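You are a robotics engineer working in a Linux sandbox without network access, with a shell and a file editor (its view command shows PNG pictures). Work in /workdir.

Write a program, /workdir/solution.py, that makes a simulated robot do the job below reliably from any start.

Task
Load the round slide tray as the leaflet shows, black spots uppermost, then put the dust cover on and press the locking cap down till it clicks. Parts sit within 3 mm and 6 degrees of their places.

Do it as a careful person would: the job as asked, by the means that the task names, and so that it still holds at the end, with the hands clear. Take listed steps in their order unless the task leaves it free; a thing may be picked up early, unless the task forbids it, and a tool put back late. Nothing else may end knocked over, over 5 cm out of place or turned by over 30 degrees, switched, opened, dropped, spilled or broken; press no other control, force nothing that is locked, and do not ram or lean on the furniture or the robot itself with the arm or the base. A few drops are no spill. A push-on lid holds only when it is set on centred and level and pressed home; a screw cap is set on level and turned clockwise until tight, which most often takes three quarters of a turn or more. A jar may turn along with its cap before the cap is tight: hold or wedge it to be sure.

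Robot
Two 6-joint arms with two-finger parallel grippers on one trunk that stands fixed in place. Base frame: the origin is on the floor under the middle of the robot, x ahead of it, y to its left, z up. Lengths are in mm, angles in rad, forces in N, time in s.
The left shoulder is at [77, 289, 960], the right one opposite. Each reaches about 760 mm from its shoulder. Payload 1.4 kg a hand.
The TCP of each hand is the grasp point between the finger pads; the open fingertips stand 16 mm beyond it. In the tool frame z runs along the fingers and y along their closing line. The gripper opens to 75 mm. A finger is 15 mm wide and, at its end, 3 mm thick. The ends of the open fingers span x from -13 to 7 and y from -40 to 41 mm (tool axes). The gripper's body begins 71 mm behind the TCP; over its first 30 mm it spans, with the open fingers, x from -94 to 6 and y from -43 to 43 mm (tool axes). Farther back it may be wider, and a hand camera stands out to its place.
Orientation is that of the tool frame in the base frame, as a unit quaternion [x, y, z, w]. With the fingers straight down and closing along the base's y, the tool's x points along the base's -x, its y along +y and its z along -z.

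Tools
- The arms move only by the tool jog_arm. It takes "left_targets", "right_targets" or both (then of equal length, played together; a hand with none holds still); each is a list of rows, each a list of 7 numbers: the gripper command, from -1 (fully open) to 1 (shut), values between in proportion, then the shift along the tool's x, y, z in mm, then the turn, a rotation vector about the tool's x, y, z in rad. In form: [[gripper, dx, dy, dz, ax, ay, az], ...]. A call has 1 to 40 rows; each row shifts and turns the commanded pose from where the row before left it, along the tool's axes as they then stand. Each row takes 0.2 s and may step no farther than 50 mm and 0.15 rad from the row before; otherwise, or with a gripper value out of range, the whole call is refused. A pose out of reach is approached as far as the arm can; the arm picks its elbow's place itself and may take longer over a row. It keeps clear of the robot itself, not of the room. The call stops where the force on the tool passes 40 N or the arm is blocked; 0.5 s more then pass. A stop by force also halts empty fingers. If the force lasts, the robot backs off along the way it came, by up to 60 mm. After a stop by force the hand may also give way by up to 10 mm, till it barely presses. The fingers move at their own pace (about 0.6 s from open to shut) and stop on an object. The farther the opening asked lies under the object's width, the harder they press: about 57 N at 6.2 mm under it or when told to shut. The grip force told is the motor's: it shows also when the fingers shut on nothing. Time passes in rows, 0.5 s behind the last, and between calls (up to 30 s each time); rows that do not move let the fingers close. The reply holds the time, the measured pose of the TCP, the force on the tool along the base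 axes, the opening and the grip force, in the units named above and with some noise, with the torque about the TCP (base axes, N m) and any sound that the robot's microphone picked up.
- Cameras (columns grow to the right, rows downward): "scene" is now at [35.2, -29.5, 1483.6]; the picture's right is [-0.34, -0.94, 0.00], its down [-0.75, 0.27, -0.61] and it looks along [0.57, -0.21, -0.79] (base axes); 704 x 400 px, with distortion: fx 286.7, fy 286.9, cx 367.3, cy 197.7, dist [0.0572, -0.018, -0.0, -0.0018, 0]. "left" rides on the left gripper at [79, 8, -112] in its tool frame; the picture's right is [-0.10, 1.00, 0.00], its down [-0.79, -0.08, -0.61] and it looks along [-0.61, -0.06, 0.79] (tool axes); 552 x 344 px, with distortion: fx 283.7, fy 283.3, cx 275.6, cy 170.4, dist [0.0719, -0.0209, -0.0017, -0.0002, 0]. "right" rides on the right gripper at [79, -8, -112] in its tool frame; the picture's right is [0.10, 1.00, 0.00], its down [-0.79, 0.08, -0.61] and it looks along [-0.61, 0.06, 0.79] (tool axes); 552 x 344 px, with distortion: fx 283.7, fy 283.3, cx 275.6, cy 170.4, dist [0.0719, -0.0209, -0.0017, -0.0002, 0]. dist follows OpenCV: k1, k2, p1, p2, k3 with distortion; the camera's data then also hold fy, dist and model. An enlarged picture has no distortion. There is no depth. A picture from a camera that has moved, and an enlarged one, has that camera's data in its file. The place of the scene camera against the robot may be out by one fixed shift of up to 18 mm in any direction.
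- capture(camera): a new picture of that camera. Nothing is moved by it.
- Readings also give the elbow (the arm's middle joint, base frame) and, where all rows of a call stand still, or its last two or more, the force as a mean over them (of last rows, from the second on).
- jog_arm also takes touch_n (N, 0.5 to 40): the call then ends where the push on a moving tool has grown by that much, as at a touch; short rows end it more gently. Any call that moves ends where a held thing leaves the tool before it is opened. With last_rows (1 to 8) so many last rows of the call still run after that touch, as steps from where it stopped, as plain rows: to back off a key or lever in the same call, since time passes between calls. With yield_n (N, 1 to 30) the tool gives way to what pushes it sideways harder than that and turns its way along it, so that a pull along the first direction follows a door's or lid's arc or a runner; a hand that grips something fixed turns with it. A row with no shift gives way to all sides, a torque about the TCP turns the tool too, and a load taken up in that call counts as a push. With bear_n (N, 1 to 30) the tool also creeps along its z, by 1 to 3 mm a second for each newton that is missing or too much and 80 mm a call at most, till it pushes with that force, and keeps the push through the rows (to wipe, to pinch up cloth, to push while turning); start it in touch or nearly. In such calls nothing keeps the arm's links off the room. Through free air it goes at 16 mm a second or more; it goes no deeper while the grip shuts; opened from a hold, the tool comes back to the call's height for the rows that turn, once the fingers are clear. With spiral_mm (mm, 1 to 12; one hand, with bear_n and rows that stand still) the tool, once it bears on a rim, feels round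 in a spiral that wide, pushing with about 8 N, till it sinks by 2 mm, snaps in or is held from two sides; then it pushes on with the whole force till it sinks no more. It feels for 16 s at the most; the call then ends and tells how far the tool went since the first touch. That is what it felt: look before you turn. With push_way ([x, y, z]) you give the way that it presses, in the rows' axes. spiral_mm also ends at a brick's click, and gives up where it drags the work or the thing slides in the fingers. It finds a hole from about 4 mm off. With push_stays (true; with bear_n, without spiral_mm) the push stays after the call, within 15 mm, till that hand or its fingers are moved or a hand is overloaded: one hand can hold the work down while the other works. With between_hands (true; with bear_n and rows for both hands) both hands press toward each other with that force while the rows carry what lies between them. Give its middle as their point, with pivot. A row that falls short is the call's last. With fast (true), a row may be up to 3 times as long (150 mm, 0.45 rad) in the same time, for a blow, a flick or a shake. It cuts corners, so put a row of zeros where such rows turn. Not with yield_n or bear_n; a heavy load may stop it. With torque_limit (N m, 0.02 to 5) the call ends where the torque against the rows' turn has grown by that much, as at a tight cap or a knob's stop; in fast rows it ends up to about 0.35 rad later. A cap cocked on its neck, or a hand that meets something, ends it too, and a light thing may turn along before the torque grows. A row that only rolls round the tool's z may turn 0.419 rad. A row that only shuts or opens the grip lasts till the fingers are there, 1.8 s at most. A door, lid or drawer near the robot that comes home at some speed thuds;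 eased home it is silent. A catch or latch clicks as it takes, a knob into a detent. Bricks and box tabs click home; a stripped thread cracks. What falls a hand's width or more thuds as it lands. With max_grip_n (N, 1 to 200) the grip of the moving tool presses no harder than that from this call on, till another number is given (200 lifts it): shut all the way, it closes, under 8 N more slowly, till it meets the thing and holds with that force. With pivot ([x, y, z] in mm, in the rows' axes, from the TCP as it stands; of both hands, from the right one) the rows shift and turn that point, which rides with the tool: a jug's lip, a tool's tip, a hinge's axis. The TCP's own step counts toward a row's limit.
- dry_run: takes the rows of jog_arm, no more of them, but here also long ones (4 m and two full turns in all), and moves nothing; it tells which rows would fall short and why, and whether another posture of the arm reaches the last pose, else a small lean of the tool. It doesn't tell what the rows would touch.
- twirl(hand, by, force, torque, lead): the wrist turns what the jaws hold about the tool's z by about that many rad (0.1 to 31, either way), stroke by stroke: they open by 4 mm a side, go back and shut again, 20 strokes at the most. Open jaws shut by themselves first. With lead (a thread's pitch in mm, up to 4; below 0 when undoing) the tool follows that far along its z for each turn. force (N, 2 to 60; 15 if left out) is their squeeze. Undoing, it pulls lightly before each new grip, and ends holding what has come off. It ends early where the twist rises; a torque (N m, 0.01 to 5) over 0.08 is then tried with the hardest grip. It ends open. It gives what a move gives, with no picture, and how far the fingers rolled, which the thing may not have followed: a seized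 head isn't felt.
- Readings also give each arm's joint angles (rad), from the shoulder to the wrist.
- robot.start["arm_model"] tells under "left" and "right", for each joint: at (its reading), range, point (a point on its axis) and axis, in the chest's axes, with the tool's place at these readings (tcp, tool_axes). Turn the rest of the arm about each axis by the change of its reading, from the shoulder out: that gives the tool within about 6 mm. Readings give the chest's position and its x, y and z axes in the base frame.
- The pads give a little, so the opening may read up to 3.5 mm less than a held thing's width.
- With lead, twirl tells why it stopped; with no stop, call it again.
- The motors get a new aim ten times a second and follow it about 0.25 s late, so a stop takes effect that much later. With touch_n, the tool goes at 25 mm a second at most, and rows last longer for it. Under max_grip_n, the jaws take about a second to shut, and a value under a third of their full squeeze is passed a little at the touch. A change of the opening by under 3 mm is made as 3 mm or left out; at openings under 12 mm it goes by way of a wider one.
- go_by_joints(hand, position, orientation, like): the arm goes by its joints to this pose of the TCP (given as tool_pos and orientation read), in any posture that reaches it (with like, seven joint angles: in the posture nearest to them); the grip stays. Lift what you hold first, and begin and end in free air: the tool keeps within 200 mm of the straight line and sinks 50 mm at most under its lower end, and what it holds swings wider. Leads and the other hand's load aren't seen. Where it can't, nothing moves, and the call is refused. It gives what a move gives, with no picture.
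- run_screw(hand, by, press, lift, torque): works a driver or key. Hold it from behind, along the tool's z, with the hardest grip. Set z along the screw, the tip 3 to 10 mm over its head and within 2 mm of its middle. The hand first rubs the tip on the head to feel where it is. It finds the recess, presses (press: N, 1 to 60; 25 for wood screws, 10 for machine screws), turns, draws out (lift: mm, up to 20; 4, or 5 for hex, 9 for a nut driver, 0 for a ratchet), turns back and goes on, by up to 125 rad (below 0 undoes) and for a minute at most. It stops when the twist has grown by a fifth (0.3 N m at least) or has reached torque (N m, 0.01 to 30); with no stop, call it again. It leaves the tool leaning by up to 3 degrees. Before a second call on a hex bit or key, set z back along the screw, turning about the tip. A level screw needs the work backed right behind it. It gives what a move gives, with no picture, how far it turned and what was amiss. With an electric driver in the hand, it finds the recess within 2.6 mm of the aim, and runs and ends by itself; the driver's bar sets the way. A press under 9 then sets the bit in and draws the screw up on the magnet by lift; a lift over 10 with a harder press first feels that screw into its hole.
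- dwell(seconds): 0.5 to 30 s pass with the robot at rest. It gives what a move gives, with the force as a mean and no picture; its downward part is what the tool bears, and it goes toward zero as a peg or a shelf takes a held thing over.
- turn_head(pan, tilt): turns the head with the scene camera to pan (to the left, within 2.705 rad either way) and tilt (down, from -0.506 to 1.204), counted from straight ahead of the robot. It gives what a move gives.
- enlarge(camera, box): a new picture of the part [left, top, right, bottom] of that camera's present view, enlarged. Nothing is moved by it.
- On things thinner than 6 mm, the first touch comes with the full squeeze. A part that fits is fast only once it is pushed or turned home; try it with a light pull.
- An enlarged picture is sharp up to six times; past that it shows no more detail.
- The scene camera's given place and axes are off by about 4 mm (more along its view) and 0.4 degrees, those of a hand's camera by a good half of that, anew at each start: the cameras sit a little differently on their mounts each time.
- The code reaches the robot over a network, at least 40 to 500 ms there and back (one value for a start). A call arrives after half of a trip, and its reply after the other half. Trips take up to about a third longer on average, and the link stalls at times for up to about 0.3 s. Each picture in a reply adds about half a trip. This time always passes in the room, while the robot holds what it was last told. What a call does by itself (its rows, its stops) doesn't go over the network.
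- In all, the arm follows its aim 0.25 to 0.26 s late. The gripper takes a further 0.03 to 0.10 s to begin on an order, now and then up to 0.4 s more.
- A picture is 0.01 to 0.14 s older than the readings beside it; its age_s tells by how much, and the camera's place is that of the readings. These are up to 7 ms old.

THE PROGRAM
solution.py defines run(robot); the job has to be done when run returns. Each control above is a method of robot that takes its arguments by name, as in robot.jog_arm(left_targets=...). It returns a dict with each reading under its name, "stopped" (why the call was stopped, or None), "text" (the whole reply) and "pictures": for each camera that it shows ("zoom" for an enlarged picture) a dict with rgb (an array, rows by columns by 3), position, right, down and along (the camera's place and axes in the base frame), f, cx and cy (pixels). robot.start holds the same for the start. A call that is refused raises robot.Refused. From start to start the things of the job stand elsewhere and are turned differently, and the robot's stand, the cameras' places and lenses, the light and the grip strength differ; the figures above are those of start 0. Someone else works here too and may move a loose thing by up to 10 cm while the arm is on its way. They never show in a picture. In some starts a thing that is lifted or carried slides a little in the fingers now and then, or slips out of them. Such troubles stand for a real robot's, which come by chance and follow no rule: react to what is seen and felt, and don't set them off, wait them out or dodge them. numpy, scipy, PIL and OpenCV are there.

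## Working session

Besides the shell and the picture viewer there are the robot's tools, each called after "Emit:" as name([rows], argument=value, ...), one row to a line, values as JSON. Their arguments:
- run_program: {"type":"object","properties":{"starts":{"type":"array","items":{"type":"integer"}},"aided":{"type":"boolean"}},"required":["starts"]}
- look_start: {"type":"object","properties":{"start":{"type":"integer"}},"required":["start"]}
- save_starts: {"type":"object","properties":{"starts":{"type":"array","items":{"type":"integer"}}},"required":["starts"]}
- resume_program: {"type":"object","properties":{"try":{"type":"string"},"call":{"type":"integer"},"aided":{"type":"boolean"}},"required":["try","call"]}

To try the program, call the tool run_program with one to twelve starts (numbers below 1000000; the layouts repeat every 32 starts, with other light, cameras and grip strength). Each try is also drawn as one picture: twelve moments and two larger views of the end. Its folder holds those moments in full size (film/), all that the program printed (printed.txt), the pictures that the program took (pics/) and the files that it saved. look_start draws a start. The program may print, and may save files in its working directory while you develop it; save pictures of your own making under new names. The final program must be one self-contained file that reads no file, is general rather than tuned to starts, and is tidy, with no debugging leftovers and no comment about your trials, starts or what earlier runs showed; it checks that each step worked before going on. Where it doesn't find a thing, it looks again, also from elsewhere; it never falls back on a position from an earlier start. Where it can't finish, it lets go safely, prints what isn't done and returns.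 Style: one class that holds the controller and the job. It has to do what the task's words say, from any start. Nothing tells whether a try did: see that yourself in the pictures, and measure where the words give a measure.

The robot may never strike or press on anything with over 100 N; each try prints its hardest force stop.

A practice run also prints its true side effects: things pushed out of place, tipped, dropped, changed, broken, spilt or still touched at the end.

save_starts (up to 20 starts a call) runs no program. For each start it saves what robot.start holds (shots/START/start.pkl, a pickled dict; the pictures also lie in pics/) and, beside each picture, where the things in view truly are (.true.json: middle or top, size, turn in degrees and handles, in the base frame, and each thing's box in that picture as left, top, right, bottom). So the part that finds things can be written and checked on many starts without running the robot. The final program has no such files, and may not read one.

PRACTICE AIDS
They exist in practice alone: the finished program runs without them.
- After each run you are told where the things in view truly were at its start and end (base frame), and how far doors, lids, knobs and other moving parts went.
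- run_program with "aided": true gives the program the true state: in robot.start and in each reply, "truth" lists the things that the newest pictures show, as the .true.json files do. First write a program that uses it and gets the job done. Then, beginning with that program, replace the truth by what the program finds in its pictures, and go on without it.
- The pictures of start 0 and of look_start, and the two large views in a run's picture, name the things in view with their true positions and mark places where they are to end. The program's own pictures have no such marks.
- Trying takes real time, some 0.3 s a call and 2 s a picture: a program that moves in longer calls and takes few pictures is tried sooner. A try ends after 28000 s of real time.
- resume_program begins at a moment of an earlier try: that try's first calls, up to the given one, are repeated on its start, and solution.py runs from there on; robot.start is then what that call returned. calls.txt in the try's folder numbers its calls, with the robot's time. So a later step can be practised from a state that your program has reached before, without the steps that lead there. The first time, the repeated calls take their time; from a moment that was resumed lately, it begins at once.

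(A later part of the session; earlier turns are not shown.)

```bash
cd /workdir; mkdir -p dev; cat > dev/kin.py <<'EOF'
import numpy as np, pickle
from scipy.spatial.transform import Rotation as Rot
J=[0,1,3,4,5,6]
def rv(v):
    v=np.asarray(v,float); a=np.linalg.norm(v)
    if a<1e-12: return np.eye(3)
    k=v/a; K=np.array([[0,-k[2],k[1]],[k[2],0,-k[0]],[-k[1],k[0],0]])
    return np.eye(3)+np.sin(a)*K+(1-np.cos(a))*K@K
def logR(R): return Rot.from_matrix(R).as_rotvec()
class Arm:
    def __init__(s,m,chest):
        s.at=np.array(m['at'])[J]; s.rng=np.array(m['range'])[J]
        s.pt=np.array(m['point'])[J]+chest; ax=np.array(m['axis'])[J]; s.ax=ax/np.linalg.norm(ax,axis=1)[:,None]
        s.p0=np.array(m['tcp'])+chest; U,_,V=np.linalg.svd(np.array(m['tool_axes']).T); s.R0=U@V
    def fk(s,q,jac=False):
        R=np.eye(3); t=np.zeros(3); P=[];A=[]
        for i in range(6):
            P.append(R@s.pt[i]+t); A.append(R@s.ax[i])
            Ri=rv(s.ax[i]*(q[i]-s.at[i])); t=t+R@(s.pt[i]-Ri@s.pt[i]); R=R@Ri
        p=R@s.p0+t; Rt=R@s.R0
        if not jac: return p,Rt
        P=np.array(P);A=np.array(A)
        return p,Rt,np.vstack([np.cross(A,p-P).T,A.T]),P
    def ik(s,p,R,q=None,it=60):
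        q=s.at.copy() if q is None else np.array(q)
        W=np.array([1,1,1,200,200,200.])
        for _ in range(it):
            pp,RR,Jm,_P=s.fk(q,True)
            e=np.r_[p-pp,logR(R@RR.T)]*W
            if np.linalg.norm(e)<0.05: break
            Jw=Jm*W[:,None]
            dq=np.linalg.solve(Jw.T@Jw+25*np.eye(6),Jw.T@e)
            q=q+dq*min(1,0.4/np.abs(dq).max())
            q[2]=max(q[2],0.02)
        return q,np.linalg.norm(e)
    def margin(s,q): return np.minimum(q-s.rng[:,0],s.rng[:,1]-q)
def load(i):
    s=pickle.load(open(f'/workdir/shots/{i}/start.pkl','rb'))
    return s,{h:Arm(s['arm_model'][h],np.array(s['chest position'])) for h in('left','right')}
EOF
cd dev; python3 -c "
from kin import *
np.set_printoptions(precision=2,suppress=True,linewidth=150)
for i in (0,4,15):
  s,A=load(i)
  for h in A:
    a=A[h]
    p,R,Jm,P=a.fk(np.array([0,0,np.pi/2,0,np.pi/2,0]),True)
    print(i,h,p,R.ravel()); print(P.ravel()); print(Jm[3:].T.ravel())
s,A=load(4); a=A['right']
print(a.fk(np.array([-0.145, 0.326, 1.491, 1.316, 1.576, -0.143])))
for z in (760,790,830,880):
  for tilt in (0,10,20,30,40,50,60,75,90):
    R=rv([0,-np.radians(tilt),0])@np.diag([-1,1,-1.]); ok=[]
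    q=None
    for r in range(100,780,10):
        q,e=a.ik(np.array([60+r,-300,z]),R)
        if e<.5 and a.margin(q).min()>0: ok.append(r); ql=q
    print(z,tilt,ok[0],ok[-1],ql)
"
```

```text
0 left [ 565.27  300.   1239.98] [-0. -0.  1.  0.  1.  0. -1.  0. -0.]
[  60.    300.    919.1    79.97  299.95  960.     79.96  299.96 1224.04  324.97  299.99 1283.96  398.95  299.98 1323.52  434.27  299.97 1283.99]
[ 0.  0. -1.  0.  1.  0.  0.  1. -0.  0.  1. -0.  0. -0.  1. -1. -0.  0.]
0 right [ 565.22 -300.05 1240.02] [ 0.  0.  1. -0.  1. -0. -1. -0.  0.]
[  60.   -300.    919.1    79.98 -299.94  960.     80.03 -300.01 1223.97  324.98 -300.02 1284.    398.91 -300.03 1323.54  434.28 -299.99 1284.01]
[ 0.  0.  1.  0.  1.  0.  0.  1. -0.  0.  1. -0.  0. -0. -1.  1. -0.  0.]
4 left [ 565.27  300.14 1240.31] [ 0.  0.  1. -0.  1. -0. -1. -0.  0.]
[  59.9   300.1   919.4    79.94  300.09  960.3    79.95  300.06 1224.32  324.93  300.08 1284.3   398.94  300.07 1323.81  434.23  300.08 1284.24]
[ 0.  0. -1.  0.  1.  0.  0.  1. -0.  0.  1. -0. -0.  0.  1. -1.  0. -0.]
4 right [ 565.12 -299.88 1240.31] [ 0. -0.  1. -0.  1.  0. -1. -0.  0.]
[  59.9  -299.9   919.4    79.9  -299.89  960.3    79.89 -299.88 1224.28  324.88 -299.88 1284.26  398.86 -299.92 1323.82  434.08 -299.85 1284.31]
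[ 0.  0.  1. -0.  1.  0. -0.  1. -0. -0.  1.  0.  0.  0. -1.  1.  0.  0.]
15 left [ 565.32  299.91 1239.97] [ 0.  0.  1. -0.  1. -0. -1. -0.  0.]
[  60.    300.    919.1    79.96  299.98  960.     79.98  300.02 1224.01  325.    299.91 1284.05  399.03  300.   1323.55  434.31  299.95 1284.06]
[ 0.  0. -1.  0.  1.  0.  0.  1.  0.  0.  1. -0. -0.  0.  1. -1.  0. -0.]
15 right [ 565.33 -299.96 1239.99] [ 0. -0.  1. -0.  1.  0. -1. -0.  0.]
[  60.   -300.    919.1    79.95 -299.97  960.     79.93 -299.98 1223.96  324.99 -299.98 1284.03  399.03 -299.96 1323.5   434.29 -300.01 1283.98]
[ 0.  0.  1.  0.  1.  0.  0.  1.  0.  0.  1.  0.  0. -0. -1.  1.  0.  0.]
(array([ 370.88, -352.5 ,  968.27]), array([[-1.  ,  0.  ,  0.01],
       [ 0.  ,  1.  , -0.01],
       [-0.01, -0.01, -1.  ]]))
760 0 100 490 [-0.    1.45  0.34  1.36  1.57 -0.  ]
760 10 100 530 [-0.    1.39  0.44  1.14  1.57 -0.  ]
760 20 140 570 [-0.    1.35  0.53  0.91  1.57 -0.  ]
760 30 190 610 [-0.    1.35  0.58  0.69  1.57 -0.  ]
760 40 230 650 [-0.    1.39  0.56  0.49  1.57 -0.  ]
760 50 260 690 [-0.    1.51  0.4   0.35  1.57 -0.  ]
760 60 320 720 [-0.    1.61  0.32  0.16  1.57 -0.  ]
760 75 460 740 [-0.    1.59  0.59 -0.34  1.57  0.  ]
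760 90 580 750 [-0.    1.79  0.42 -0.64  1.57  0.  ]
790 0 100 480 [-0.    1.27  0.58  1.3   1.57 -0.  ]
790 10 100 520 [-0.    1.24  0.62  1.11  1.57 -0.  ]
790 20 110 570 [-0.    1.34  0.42  1.03  1.57 -0.  ]
790 30 170 610 [-0.    1.32  0.51  0.79  1.57 -0.  ]
790 40 220 650 [-0.    1.35  0.52  0.57  1.57 -0.  ]
790 50 260 690 [-0.    1.46  0.4   0.41  1.57 -0.  ]
790 60 300 720 [-0.    1.51  0.42  0.17  1.57 -0.  ]
790 75 440 750 [-0.    1.6   0.44 -0.21  1.57  0.  ]
790 90 570 760 [-0.    1.77  0.34 -0.54  1.57  0.  ]
830 0 100 480 [-0.    1.32  0.31  1.51  1.57 -0.  ]
830 10 100 520 [-0.    1.27  0.41  1.29  1.57 -0.  ]
830 20 100 560 [-0.    1.22  0.51  1.06  1.57 -0.  ]
830 30 100 600 [-0.    1.2   0.6   0.82  1.57 -0.  ]
830 40 170 650 [-0.    1.38  0.31  0.76  1.57 -0.  ]
830 50 240 680 [-0.    1.28  0.61  0.39  1.57 -0.  ]
830 60 290 720 [-0.    1.44  0.39  0.26  1.57 -0.  ]
830 75 380 750 [-0.    1.47  0.55 -0.19  1.57  0.  ]
830 90 550 760 [-0.    1.56  0.61 -0.6   1.57  0.  ]
880 0 100 460 [-0.    1.1   0.56  1.49  1.57 -0.  ]
880 10 100 500 [-0.    1.08  0.58  1.31  1.57 -0.  ]
880 20 100 550 [-0.    1.18  0.38  1.23  1.57 -0.  ]
880 30 100 590 [-0.    1.13  0.54  0.95  1.57 -0.  ]
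880 40 100 640 [-0.    1.31  0.24  0.89  1.57 -0.  ]
880 50 150 680 [-0.    1.32  0.33  0.62  1.57 -0.  ]
880 60 240 710 [-0.    1.27  0.55  0.28  1.57 -0.  ]
880 75 330 750 [-0.    1.37  0.55 -0.09  1.57  0.  ]
880 90 500 770 [-0.    1.5   0.52 -0.45  1.57  0.  ]
```

```bash
cd /workdir; cat > dev/base.py <<'EOF'
import numpy as np, pickle, sys
sys.path.insert(0,'/workdir/dev')
from kin import *
np.set_printoptions(precision=2,suppress=True,linewidth=170)
DOWN=np.diag([-1,1,-1.])
def ori(az,tilt=0): return rv([0,0,np.radians(az)])@rv([0,-np.radians(tilt),0])@DOWN
def proj(c,P):
    d=np.atleast_2d(P)-c['position']; z=d@c['along']; x=d@c['right']/z; y=d@c['down']/z
    return np.c_[c['cx']+c['f']*x,c['cy']+c.get('fy',c['f'])*y]
class Dev:
    def __init__(s,robot):
        s.r=robot; s.last=robot.start; s.g={'left':-1,'right':-1}; s.log=[]
        s.scene=robot.start['pictures'].get('scene')
        s.arm={h:Arm(robot.start['arm_model'][h],np.array(robot.start['chest position'])) for h in('left','right')} if 'arm_model' in robot.start else None
    def pose(s,h): return np.array(s.last[h+'_tool_pos']),Rot.from_quat(s.last[h+'_orientation']).as_matrix()
    def goto(s,h,p,R=None,step=30,**kw):
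        p0,R0=s.pose(h); R=R0 if R is None else R; p=np.array(p,float)
        w=logR(R0.T@R); n=max(1,int(np.ceil(max(np.linalg.norm(p-p0)/step,np.linalg.norm(w)/0.12))))
        rows=[[s.g[h],*((R0@rv(w*i/n)).T@(p-p0)/n),*(w/n)] for i in range(n)]
        rows=[[float(x) for x in r] for r in rows]
        for i in range(0,n,40): s.last=s.r.jog_arm(**{h+'_targets':rows[i:i+40]},**kw)
        pp,RR=s.pose(h)
        print('goto',h,p,'err',pp-p,np.degrees(logR(RR@R.T)),'F',s.last[h+'_wrist_force'],s.last['stopped'],s.last['clock'])
    def grip(s,h,w,**kw):
        s.g[h]=float(np.clip(1-2*w/75,-1,1)); s.last=s.r.jog_arm(**{h+'_targets':[[s.g[h],0,0,0,0,0,0]]},**kw)
        print('grip',w,s.last[h+'_width'],s.last[h+'_gripper_force'])
    def rec(s,r,k,tag):
        c=r['pictures'][k]; s.log.append(dict(tag=tag,pic=c,state={a:b for a,b in s.last.items() if a not in('pictures','text')},truth=r.get('truth')))
        pickle.dump(s.log,open('log.pkl','wb')); return c
    def cap(s,cam,tag=''):
        c=s.rec(s.r.capture(camera=cam),cam,tag)
        if cam=='scene': s.scene=c
        return c
    def zoom(s,cam,box,tag=''): return s.rec(s.r.enlarge(camera=cam,box=[int(b) for b in box]),'zoom',tag)
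    def zoomat(s,P,half,tag=''):
        u=proj(s.scene,P)[0]; hh=half*400/704
        u=np.clip(u,[half,hh],[704-half,400-hh])
        return s.zoom('scene',[u[0]-half,u[1]-hh,u[0]+half,u[1]+hh],tag)
    def truth(s,name):
        for t in s.r.start['truth']:
            if t['name']==name: return t
EOF
cat > solution.py <<'EOF'
import sys; sys.path.insert(0,'/workdir/dev')
from base import *
def run(robot):
    d=Dev(robot)
    print(type(robot.start['truth']), str(robot.start['truth'])[:600])
    d.goto('right',[400,-150,960],ori(0,0))
    d.zoomat([400,-150,1050],130,'g0')
    d.goto('right',[400,-150,960],ori(90,0))
    d.zoomat([400,-150,1050],130,'g90')
    d.grip('right',10)
    d.goto('right',[450,-100,960],ori(90,45))
    d.zoomat([450,-150,1030],130,'g90t')
    d.goto('right',[450,-150,960],ori(0,0))
    d.zoomat([450,-150,1050],130,'g0c')
    d.cap('right','closed')
    d.grip('right',75)
    d.goto('right',[480,-125,900],ori(20,0))
    d.cap('right','tray')
    d.zoom('right',[180,80,380,205],'tray')
    d.goto('right',[510,-125,850],ori(20,10))
    d.cap('right','tray')
    d.zoom('right',[180,100,380,225],'tray')
    d.goto('right',[510,-125,920],ori(20,10))
    d.goto('right',[500,-450,850],ori(-20,0))
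    d.cap('right','cover')
    d.zoom('right',[180,80,380,205],'cover')
    d.goto('left',[450,200,950],ori(-22,10))
    d.goto('left',[533,179,850],ori(-22,10))
    d.cap('left','sorter')
    d.zoom('left',[180,80,380,205],'sorter')
EOF
cat > dev/mont.py <<'EOF'
import sys,pickle,numpy as np,cv2
def mont(ims,cols,out,scale=1):
    H=max(i.shape[0] for i in ims);W=max(i.shape[1] for i in ims)
    rows=(len(ims)+cols-1)//cols; M=np.zeros((rows*H,cols*W,3),np.uint8)
    for k,i in enumerate(ims): M[k//cols*H:k//cols*H+i.shape[0],k%cols*W:k%cols*W+i.shape[1]]=i
    if scale!=1: M=cv2.resize(M,None,fx=scale,fy=scale,interpolation=cv2.INTER_AREA if scale<1 else cv2.INTER_CUBIC)
    cv2.imwrite(out,M[:,:,::-1])
if __name__=='__main__':
    L=pickle.load(open(sys.argv[1]+'/log.pkl','rb')); idx=eval(sys.argv[2]); ims=[]
    for i in idx:
        im=L[i]['pic']['rgb'].copy(); cv2.putText(im,f"{i} {L[i]['tag']}",(3,14),0,0.5,(255,255,0),1); ims.append(im)
    mont(ims,int(sys.argv[3]),'/workdir/pics/'+(sys.argv[4] if len(sys.argv)>4 else 'a')+'.png',float(sys.argv[5]) if len(sys.argv)>5 else 1)
EOF
```

```text
(no output)
```

Emit:
run_program(starts=[4], aided=true)

```text
start 4: the program ran to its end; ended at 35 s after 25 calls; force stops 0; side effects: none; picture: runs/005_start4/film.png
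truly, at the start (base frame, mm): round slide tray middle [496.0, -119.0, 784.0], turned -171.0 degrees; blue slide middle [506.0, 112.0, 771.0], turned -112.0 degrees; yellow slide middle [546.0, 212.0, 771.0], turned -112.0 degrees; red slide middle [480.0, 45.0, 771.0], turned -112.0 degrees; white slide middle [573.0, 279.0, 771.0], turned -112.0 degrees; green slide middle [533.0, 179.0, 771.0], turned -112.0 degrees; orange slide middle [493.0, 78.0, 771.0], turned -112.0 degrees; purple slide middle [560.0, 245.0, 771.0], turned -112.0 degrees; pink slide middle [520.0, 145.0, 771.0], turned -112.0 degrees; dust cover middle [521.0, -457.0, 757.0], turned -158.0 degrees; locking cap middle [573.0, -272.0, 750.0], turned 41.0 degrees; black divider middle [445.0, 630.0, 756.0], turned -90.0 degrees; front cover middle [535.0, 630.0, 756.0], turned -90.0 degrees; ribbed board middle [535.0, 715.0, 747.0], turned -90.0 degrees; yellow ticket pad middle [448.0, 800.0, 758.0], turned -90.0 degrees
truly, at the end (base frame, mm): round slide tray middle [496.0, -119.0, 784.0], turned -171.0 degrees; blue slide middle [506.0, 112.0, 771.0], turned -112.0 degrees; yellow slide middle [546.0, 212.0, 771.0], turned -112.0 degrees; red slide middle [480.0, 45.0, 771.0], turned -112.0 degrees; white slide middle [573.0, 279.0, 771.0], turned -112.0 degrees; green slide middle [533.0, 179.0, 771.0], turned -112.0 degrees; orange slide middle [493.0, 78.0, 771.0], turned -112.0 degrees; purple slide middle [560.0, 245.0, 771.0], turned -112.0 degrees; pink slide middle [520.0, 145.0, 771.0], turned -112.0 degrees; dust cover middle [521.0, -457.0, 757.0], turned -158.0 degrees; locking cap middle [573.0, -272.0, 750.0], turned 41.0 degrees; slide sorter middle [526.0, 162.0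, 751.0], turned -112.0 degrees; slide leaflet middle [783.0, 166.0, 873.0], turned -84.0 degrees; type leaflet middle [786.0, -325.0, 873.0], turned 90.0 degrees
<class 'list'> [{'name': 'round slide tray', 'centre': [496.0, -119.0, 784.0], 'size': [176.0, 176.0, 88.0], 'yaw': -171.0, 'tilt': 0, 'foot_top_z': [740.0, 828.0]}, {'name': 'blue slide', 'centre': [506.0, 112.0, 771.0], 'size': [3.0, 50.0, 50.0], 'yaw': -112.0, 'tilt': 0, 'foot_top_z': [746.0, 796.0]}, {'name': 'yellow slide', 'centre': [546.0, 212.0, 771.0], 'size': [3.0, 50.0, 50.0], 'yaw': -112.0, 'tilt': 0, 'foot_top_z': [746.0, 796.0]}, {'name': 'red slide', 'centre': [480.0, 45.0, 771.0], 'size': [3.0, 50.0, 50.0], 'yaw': -112.0, 'tilt': 0, 'foot_top_z': [746.0, 796.0]}, {'name': 'white slide', 'cent
goto right [ 400. -150.  960.] err [-0.3 -1.9  0.4] [ 0.34 -0.34  0.11] F [-3.9, -1.8, -1.4] None 2.9
goto right [ 400. -150.  960.] err [ 0.9  1.2 -1.8] [-0.65  0.81 -0.32] F [-4.0, -2.1, -1.6] None 7.1
grip 10 10.2 0.0
goto right [ 450. -100.  960.] err [-1.7  0.3  2.4] [-0.1   0.18 -0.01] F [-4.2, -0.3, -1.1] None 11.2
goto right [ 450. -150.  960.] err [-1.3  0.  -2.2] [ 0.34 -0.8   0.34] F [1.8, 1.5, 1.2] None 15.8
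grip 75 74.9 0.0
goto right [ 480. -125.  900.] err [-13.6 -14.2  29.1] [  0.19  -0.43 -10.48] F [6.8, 2.9, 1.9] None 19.5
goto right [ 510. -125.  850.] err [-0.7  1.   0.2] [0.33 0.04 0.03] F [-5.5, -2.9, 0.4] None 22.1
goto right [ 510. -125.  920.] err [-0.8  1.8  0.8] [ 0.11 -0.24  0.36] F [-3.2, -1.1, 0.2] None 24.6
goto right [ 500. -450.  850.] err [-2.6  1.3  4.3] [-0.17 -0.32  0.19] F [0.1, 0.2, 1.2] None 27.8
goto left [450. 200. 950.] err [-2.1 -2.4  0.6] [-0.57 -0.29  0.09] F [-1.1, 0.2, 0.6] None 32.1
goto left [533. 179. 850.] err [1.5 0.  0.8] [ 0.24  0.14 -0.2 ] F [-9.0, 1.5, -1.3] None 33.9
```

```bash
cd /workdir; python3 dev/mont.py runs/005_start4 "range(4)" 2 a; python3 dev/mont.py runs/005_start4 "range(4,13)" 3 b
```

```text
(no output)
```

View /workdir/pics/a.png

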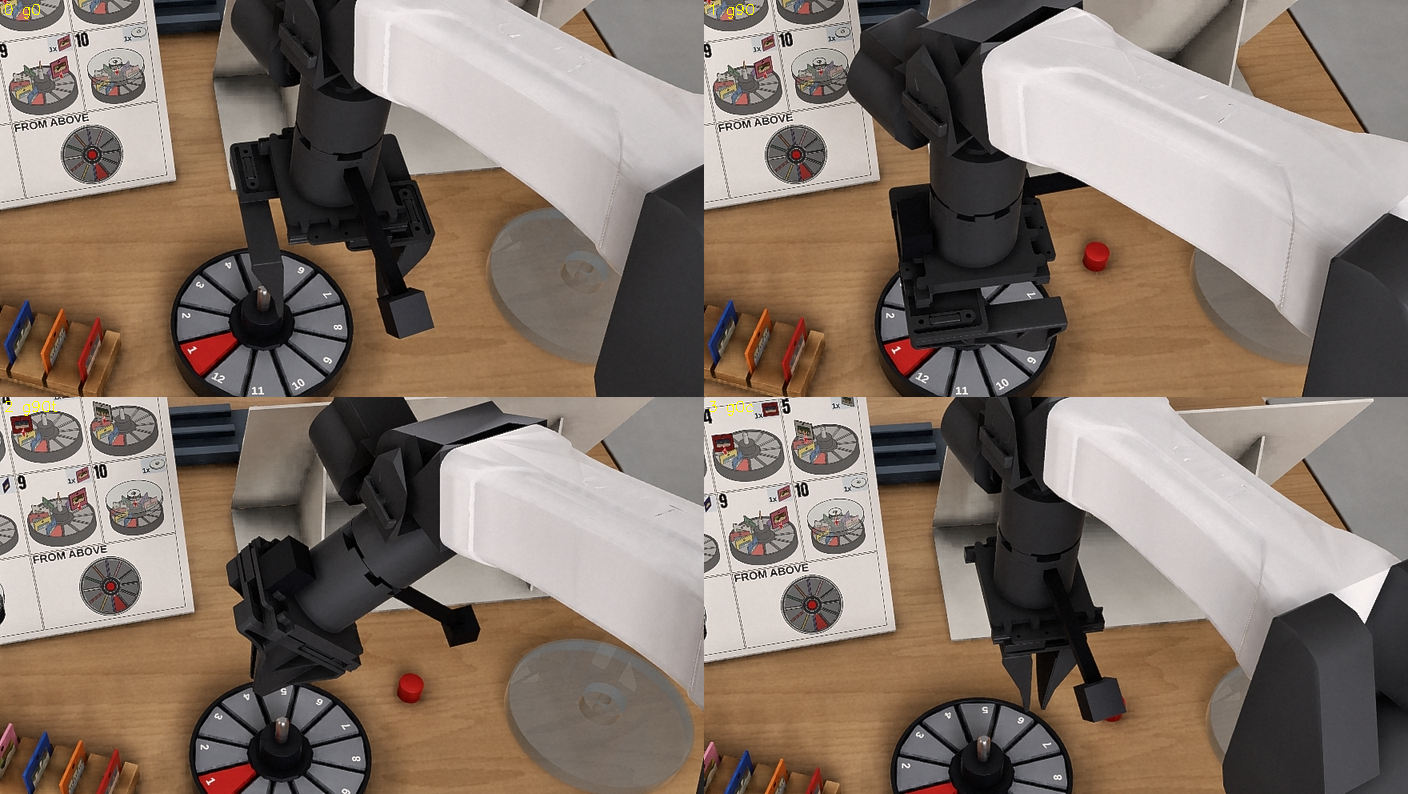

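View /workdir/pics/b.png

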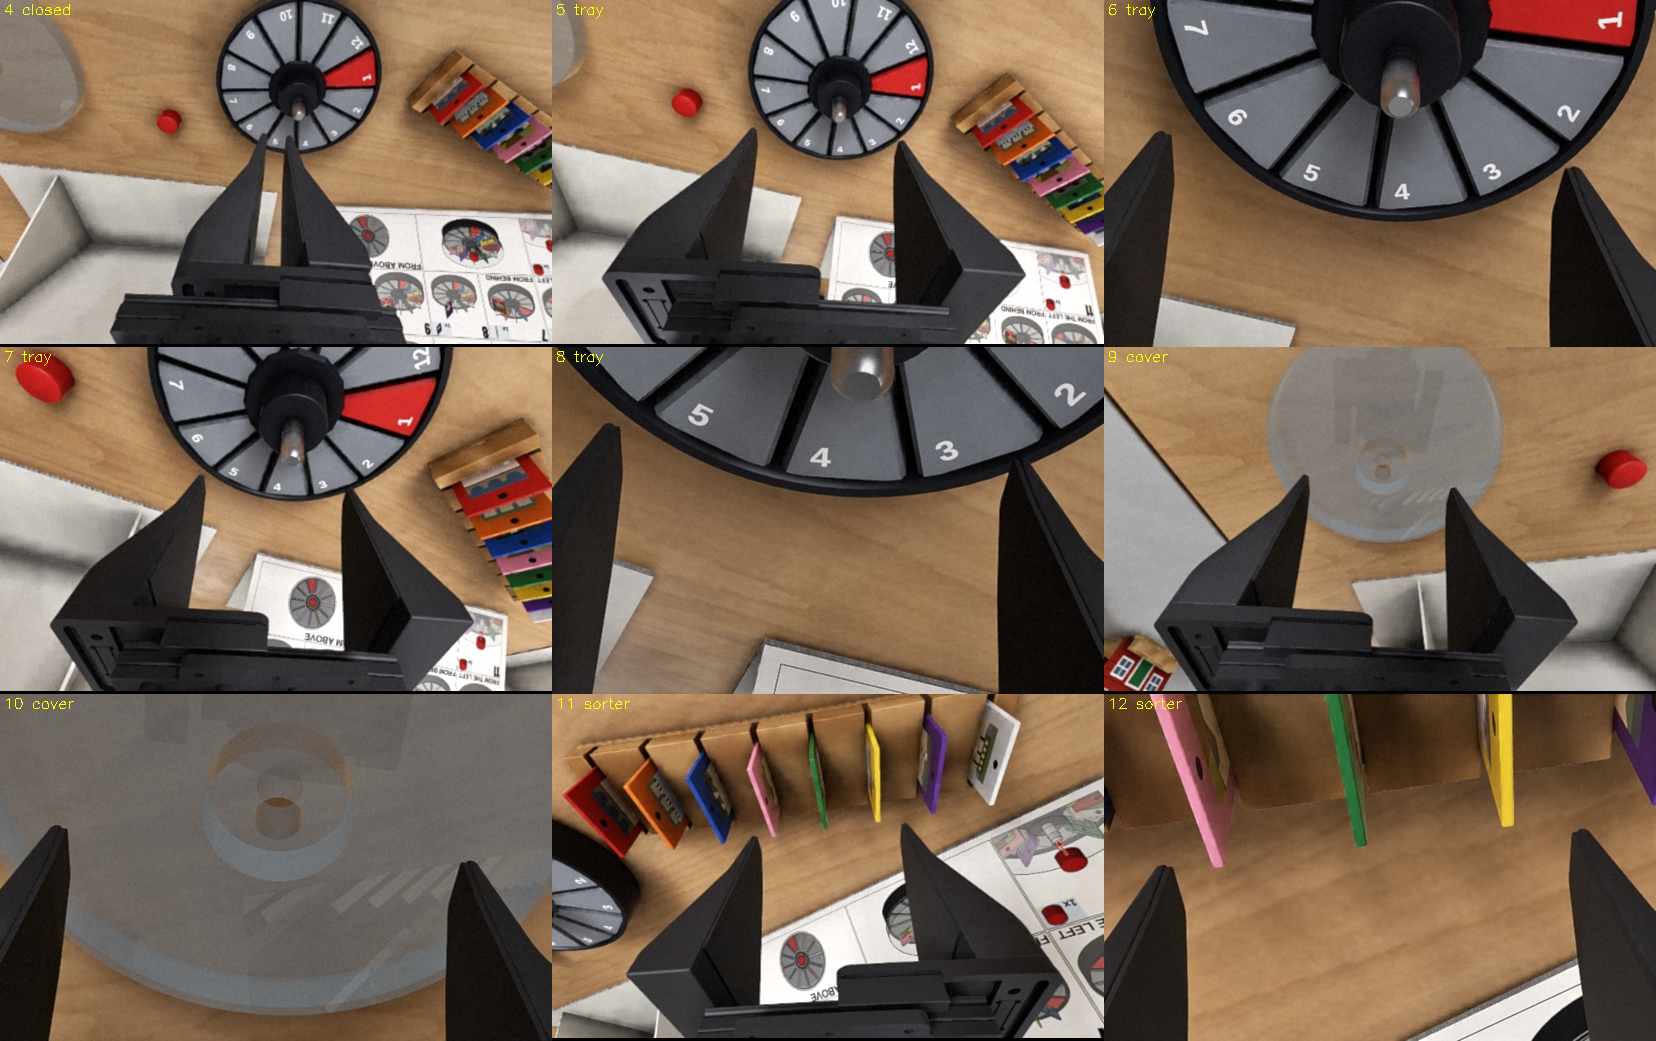

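```bash
cd /workdir; cat > solution.py <<'EOF'
import sys; sys.path.insert(0,'/workdir/dev')
from base import *
def run(robot):
    d=Dev(robot)
    T=np.array([496,-119,770.]); C=np.array([521,-457,757.])
    d.zoomat(T,55,'tray'); d.zoomat(C,55,'cover')
    def view(h,P,az,tilt,dist,tag,half=110):
        R=ori(az,tilt); al=R@np.array([-0.61,0.06 if h=='right' else -.06,0.79]); 
        al=al*np.cos(.25)-R@np.array([-0.79,0.08,-0.61])*np.sin(.25)
        p=P-al*dist-R@np.array([79,-8,-112.])
        d.goto(h,p,R); c=d.cap(h,tag)
        u=proj(c,P)[0]; hh=half*344/552; u=np.clip(u,[half,hh],[552-half,344-hh])
        d.zoom(h,[u[0]-half,u[1]-hh,u[0]+half,u[1]+hh],tag)
    d.goto('right',[400,-200,920],ori(20,0))
    view('right',T,20,0,230,'t0',150)
    d.zoom('right',[230,30,322,87],'slot')
    view('right',T,20,30,260,'t30',130)
    view('right',T,20,50,290,'t50',110)
    d.goto('right',[400,-250,920],ori(20,20))
    view('right',T,80,20,260,'t80',130)
    d.goto('right',[400,-350,920],ori(0,20))
    view('right',C,-20,50,290,'c50',110)
    view('right',C,-20,25,230,'c25',130)
    view('right',C,-20,0,220,'c0',70)
    d.goto('right',[400,-350,920],ori(0,20))
    view('right',np.array([573,-272,750.]),0,40,230,'cap',46)
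    d.goto('right',[450,-250,920],ori(20,20))
    d.grip('right',50)
    d.goto('right',[496,-119,880],ori(22,0))
    d.cap('right','above')
EOF
```

```text
(no output)
```

Emit:
run_program(starts=[4], aided=true)

```text
start 4: the program ran to its end; ended at 40 s after 35 calls; force stops 0; side effects: none; picture: runs/006_start4/film.png
truly, at the start (base frame, mm): round slide tray middle [496.0, -119.0, 784.0], turned -171.0 degrees; blue slide middle [506.0, 112.0, 771.0], turned -112.0 degrees; yellow slide middle [546.0, 212.0, 771.0], turned -112.0 degrees; red slide middle [480.0, 45.0, 771.0], turned -112.0 degrees; white slide middle [573.0, 279.0, 771.0], turned -112.0 degrees; green slide middle [533.0, 179.0, 771.0], turned -112.0 degrees; orange slide middle [493.0, 78.0, 771.0], turned -112.0 degrees; purple slide middle [560.0, 245.0, 771.0], turned -112.0 degrees; pink slide middle [520.0, 145.0, 771.0], turned -112.0 degrees; dust cover middle [521.0, -457.0, 757.0], turned -158.0 degrees; locking cap middle [573.0, -272.0, 750.0], turned 41.0 degrees; black divider middle [445.0, 630.0, 756.0], turned -90.0 degrees; front cover middle [535.0, 630.0, 756.0], turned -90.0 degrees; ribbed board middle [535.0, 715.0, 747.0], turned -90.0 degrees; yellow ticket pad middle [448.0, 800.0, 758.0], turned -90.0 degrees
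truly, at the end (base frame, mm): round slide tray middle [496.0, -119.0, 784.0], turned -171.0 degrees; blue slide middle [506.0, 112.0, 771.0], turned -112.0 degrees; yellow slide middle [546.0, 212.0, 771.0], turned -112.0 degrees; red slide middle [480.0, 45.0, 771.0], turned -112.0 degrees; white slide middle [573.0, 279.0, 771.0], turned -112.0 degrees; green slide middle [533.0, 179.0, 771.0], turned -112.0 degrees; orange slide middle [493.0, 78.0, 771.0], turned -112.0 degrees; purple slide middle [560.0, 245.0, 771.0], turned -112.0 degrees; pink slide middle [520.0, 145.0, 771.0], turned -112.0 degrees; dust cover middle [521.0, -457.0, 757.0], turned -158.0 degrees; locking cap middle [573.0, -272.0, 750.0], turned 41.0 degrees; slide sorter middle [526.0, 162.0, 751.0], turned -112.0 degrees; black divider middle [445.0, 630.0, 756.0], turned -90.0 degrees; type leaflet middle [786.0, -325.0, 873.0], turned 90.0 degrees; front cover middle [535.0, 630.0, 756.0], turned -90.0 degrees; slide leaflet middle [783.0, 166.0, 873.0], turned -84.0 degrees
goto right [ 400. -200.  920.] err [-0.4 -3.5  0.1] [ 0.15 -0.21 -0.19] F [-6.3, -1.6, -1.3] None 3.7
goto right [ 485.02 -123.87  868.76] err [-2.92  4.37 -3.76] [-0.48  1.43  0.39] F [-2.2, -1.1, 0.1] None 5.5
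goto right [ 417.94 -149.51  867.41] err [ 1.16 -0.49 -3.01] [ 0.21 -0.21 -0.16] F [0.9, -0.3, -0.8] None 8.8
goto right [ 364.82 -170.07  841.46] err [3.58 0.27 4.94] [ 0.18 -0.86 -0.15] F [3.2, 1.7, -1.0] None 11.3
goto right [ 400. -250.  920.] err [-5.2  0.8 -0.6] [-0.24 -0.04 -0.05] F [-3.7, -0.8, -1.4] None 14.3
goto right [ 486.55 -183.94  880.48] err [ 3.45 -0.76  0.72] [-0.22  0.01 -0.22] F [-6.3, -1.5, -1.1] None 16.9
goto right [ 400. -350.  920.] err [ 2.5  0.3 -4.6] [ 0.22 -0.17  0.74] F [4.4, -0.7, 0.6] None 21.2
goto right [ 387.69 -411.8   828.46] err [-1.19  0.8   3.24] [-0.15 -0.08 -0.14] F [0.1, 0.7, 2.1] None 23.2
goto right [ 471.29 -439.78  841.44] err [-2.39  0.88 -0.94] [ 0.41  0.16 -0.34] F [-4.7, 2.7, 0.3] None 25.8
goto right [ 513.31 -454.66  846.6 ] err [-3.71  1.36 -4.5 ] [-0.21  0.15  0.08] F [-5.2, 1.4, 0.8] None 28.6
goto right [ 400. -350.  920.] err [ 3.4 -4.2 -3.7] [-0.32 -1.9  -0.17] F [2.4, -0.1, -0.5] None 31.6
goto right [ 500.34 -272.82  817.95] err [-4.64  1.22  4.95] [0.06 0.99 0.51] F [-3.0, -0.4, 2.1] None 33.6
goto right [ 450. -250.  920.] err [-0.2 -0.4 -6.5] [ 0.12 -0.07 -0.7 ] F [-0.5, 0.4, -1.5] None 36.3
grip 50 49.9 0.1
goto right [ 496. -119.  880.] err [-6.4 -6.2  2.6] [ 0.18 -0.32  0.15] F [-1.1, -1.3, -0.5] None 39.4
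```

```bash
cd /workdir; python3 dev/mont.py runs/006_start4 "[0,3,4,6,8,10]" 2 a 1.2; python3 dev/mont.py runs/006_start4 "[1,12,14,16,18,19]" 2 b 1.2
```

```text
(no output)
```

View /workdir/pics/a.png

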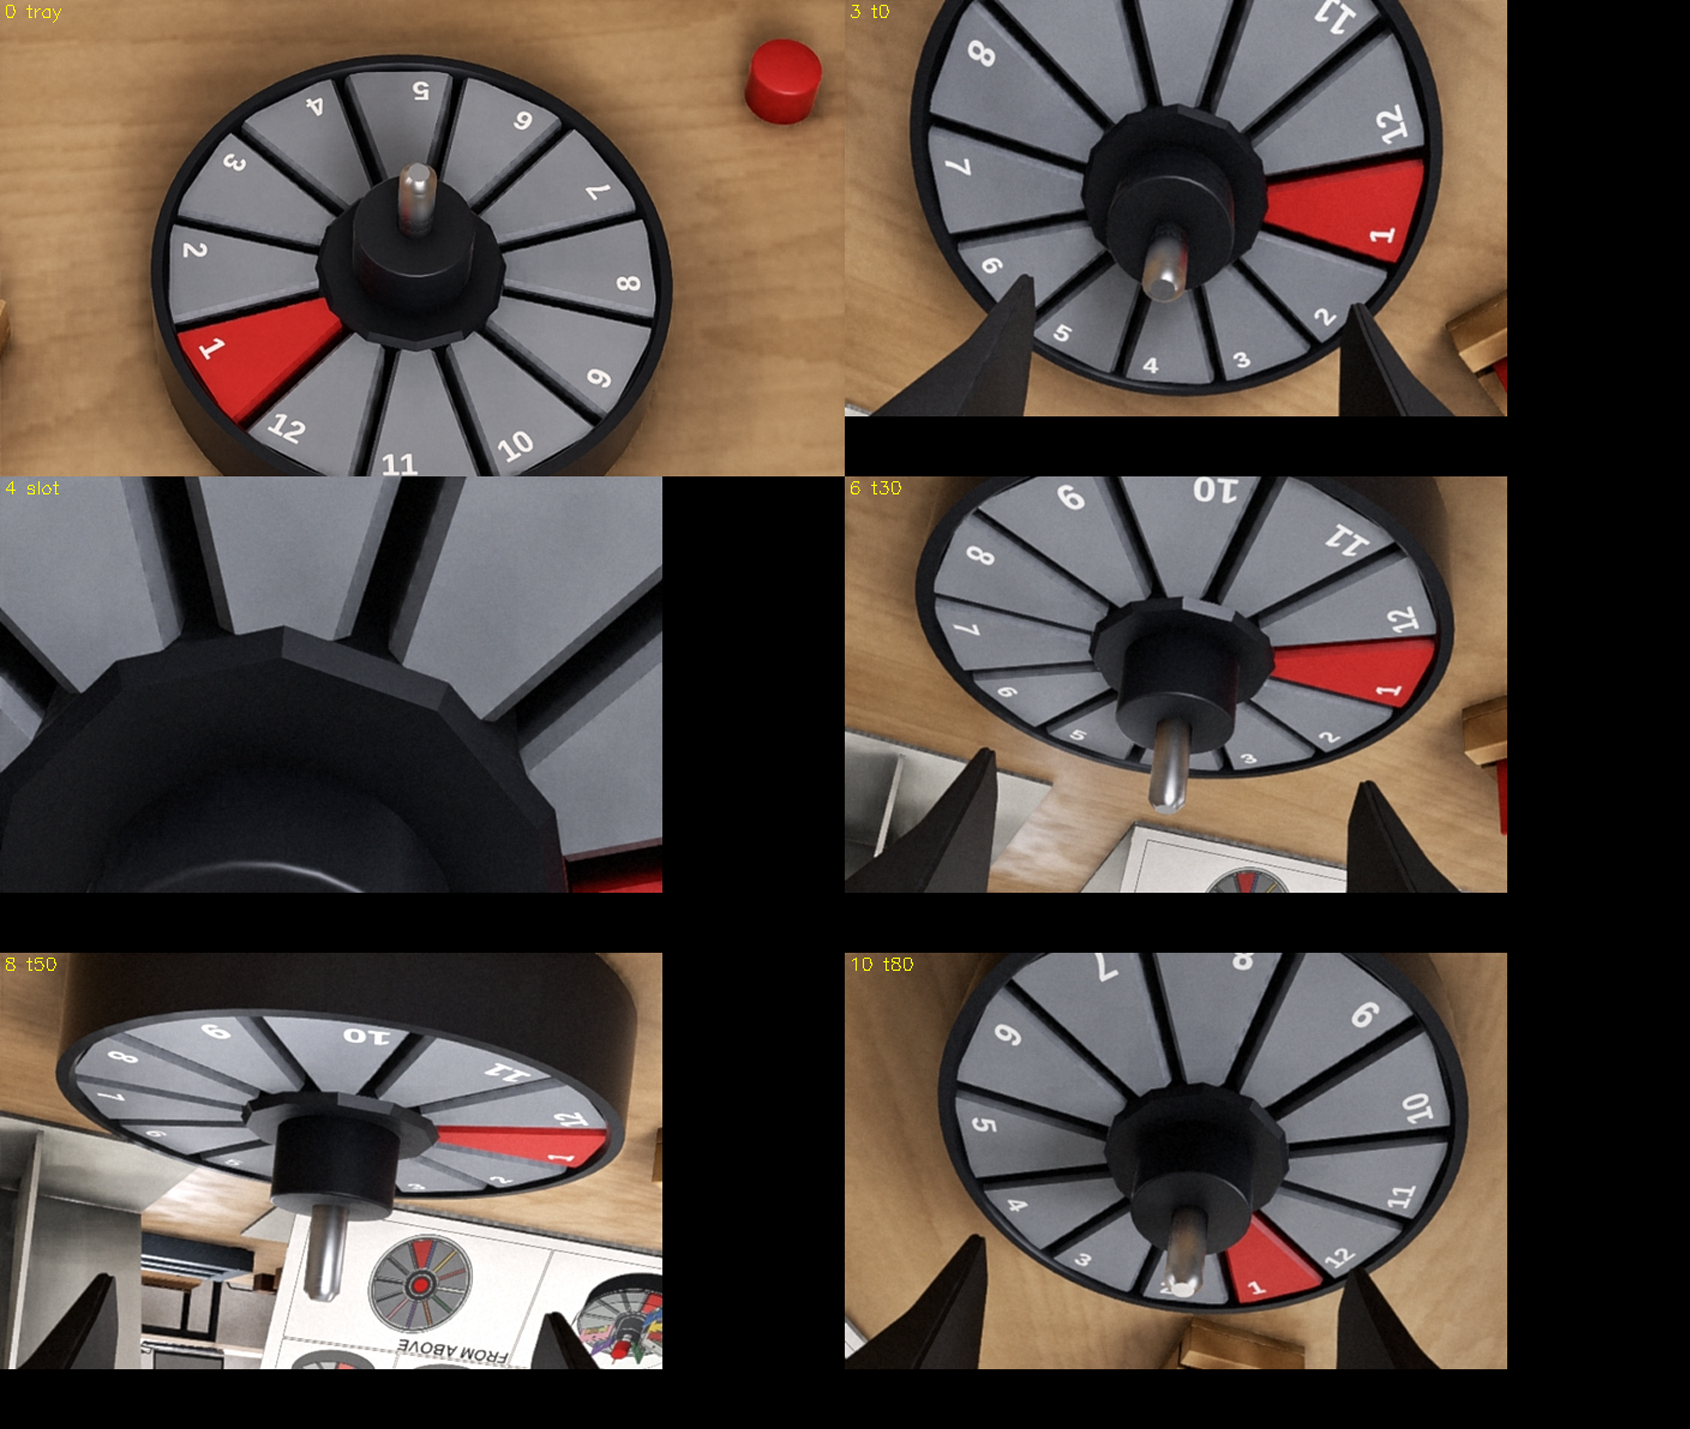

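View /workdir/pics/b.png

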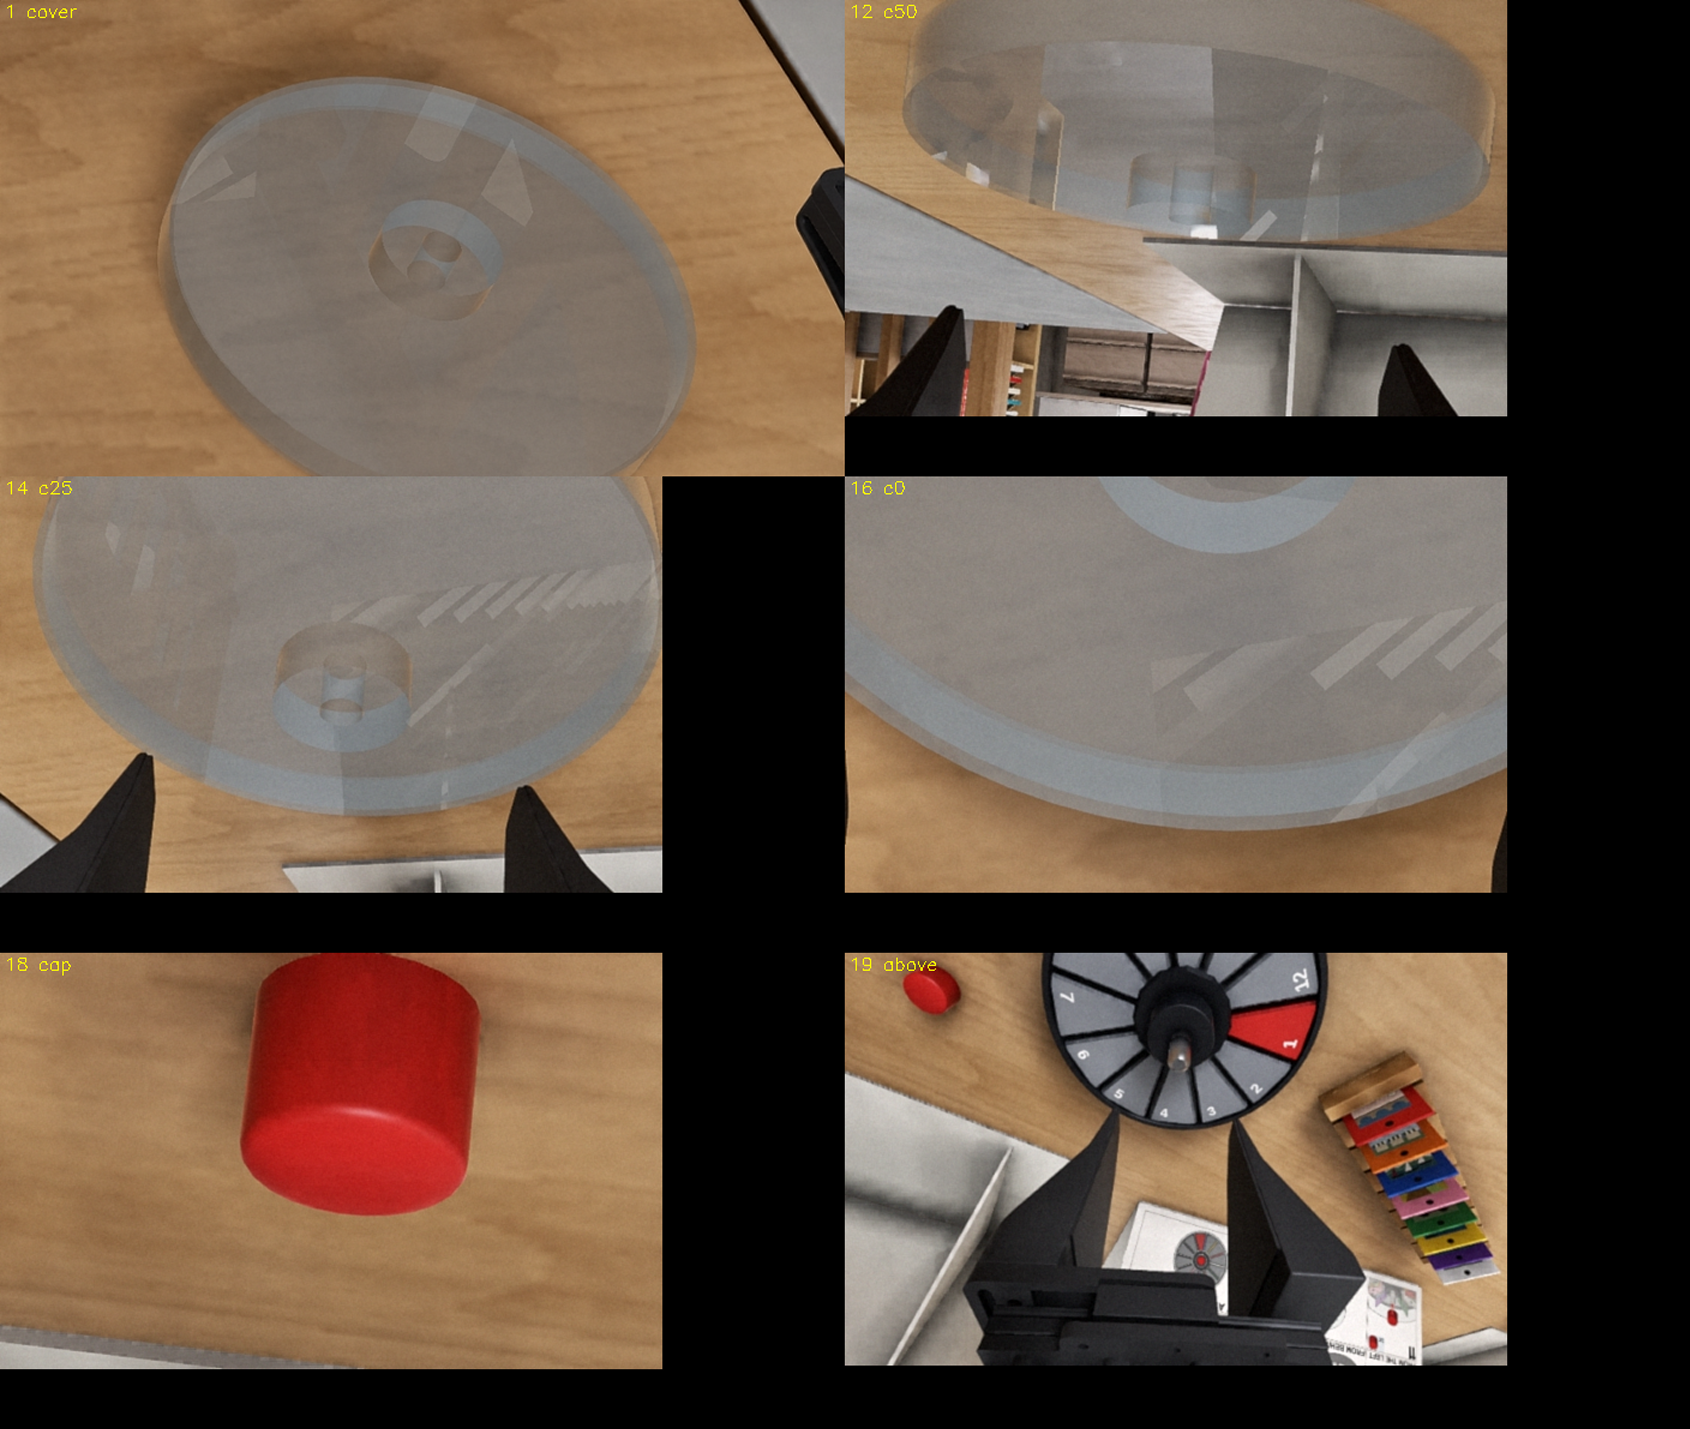

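```bash
cd /workdir; cat > solution.py <<'EOF'
import sys; sys.path.insert(0,'/workdir/dev')
from base import *
def run(robot):
    d=Dev(robot)
    def tr():
        d.cap('right'); print([ (t['name'],t['centre'],t['yaw'],t['tilt']) for t in d.log[-1]['truth'] if 'tray' in t['name']])
    d.goto('right',[450,-150,900],ori(22,10))
    d.goto('right',[496,-119,850],ori(22,5),step=15)
    d.goto('right',[496,-119,850],ori(22,5),step=15)
    tr()
    d.goto('right',[496,-119,800],ori(22,5),step=8,touch_n=8)
    tr()
    d.grip('right',0,max_grip_n=25)
    tr()
    d.goto('right',[496,-119,815],ori(22,5),step=4)
    tr()
    print(robot.dwell(seconds=2)['right_mean force'])
    d.goto('right',[430,-119,815],ori(80,5),step=8)
    tr()
    d.goto('right',[430,-119,795],ori(80,5),step=3,touch_n=6)
    d.grip('right',75)
    d.goto('right',[430,-119,900],ori(80,5),step=20)
    tr()
EOF
```

```text
(no output)
```

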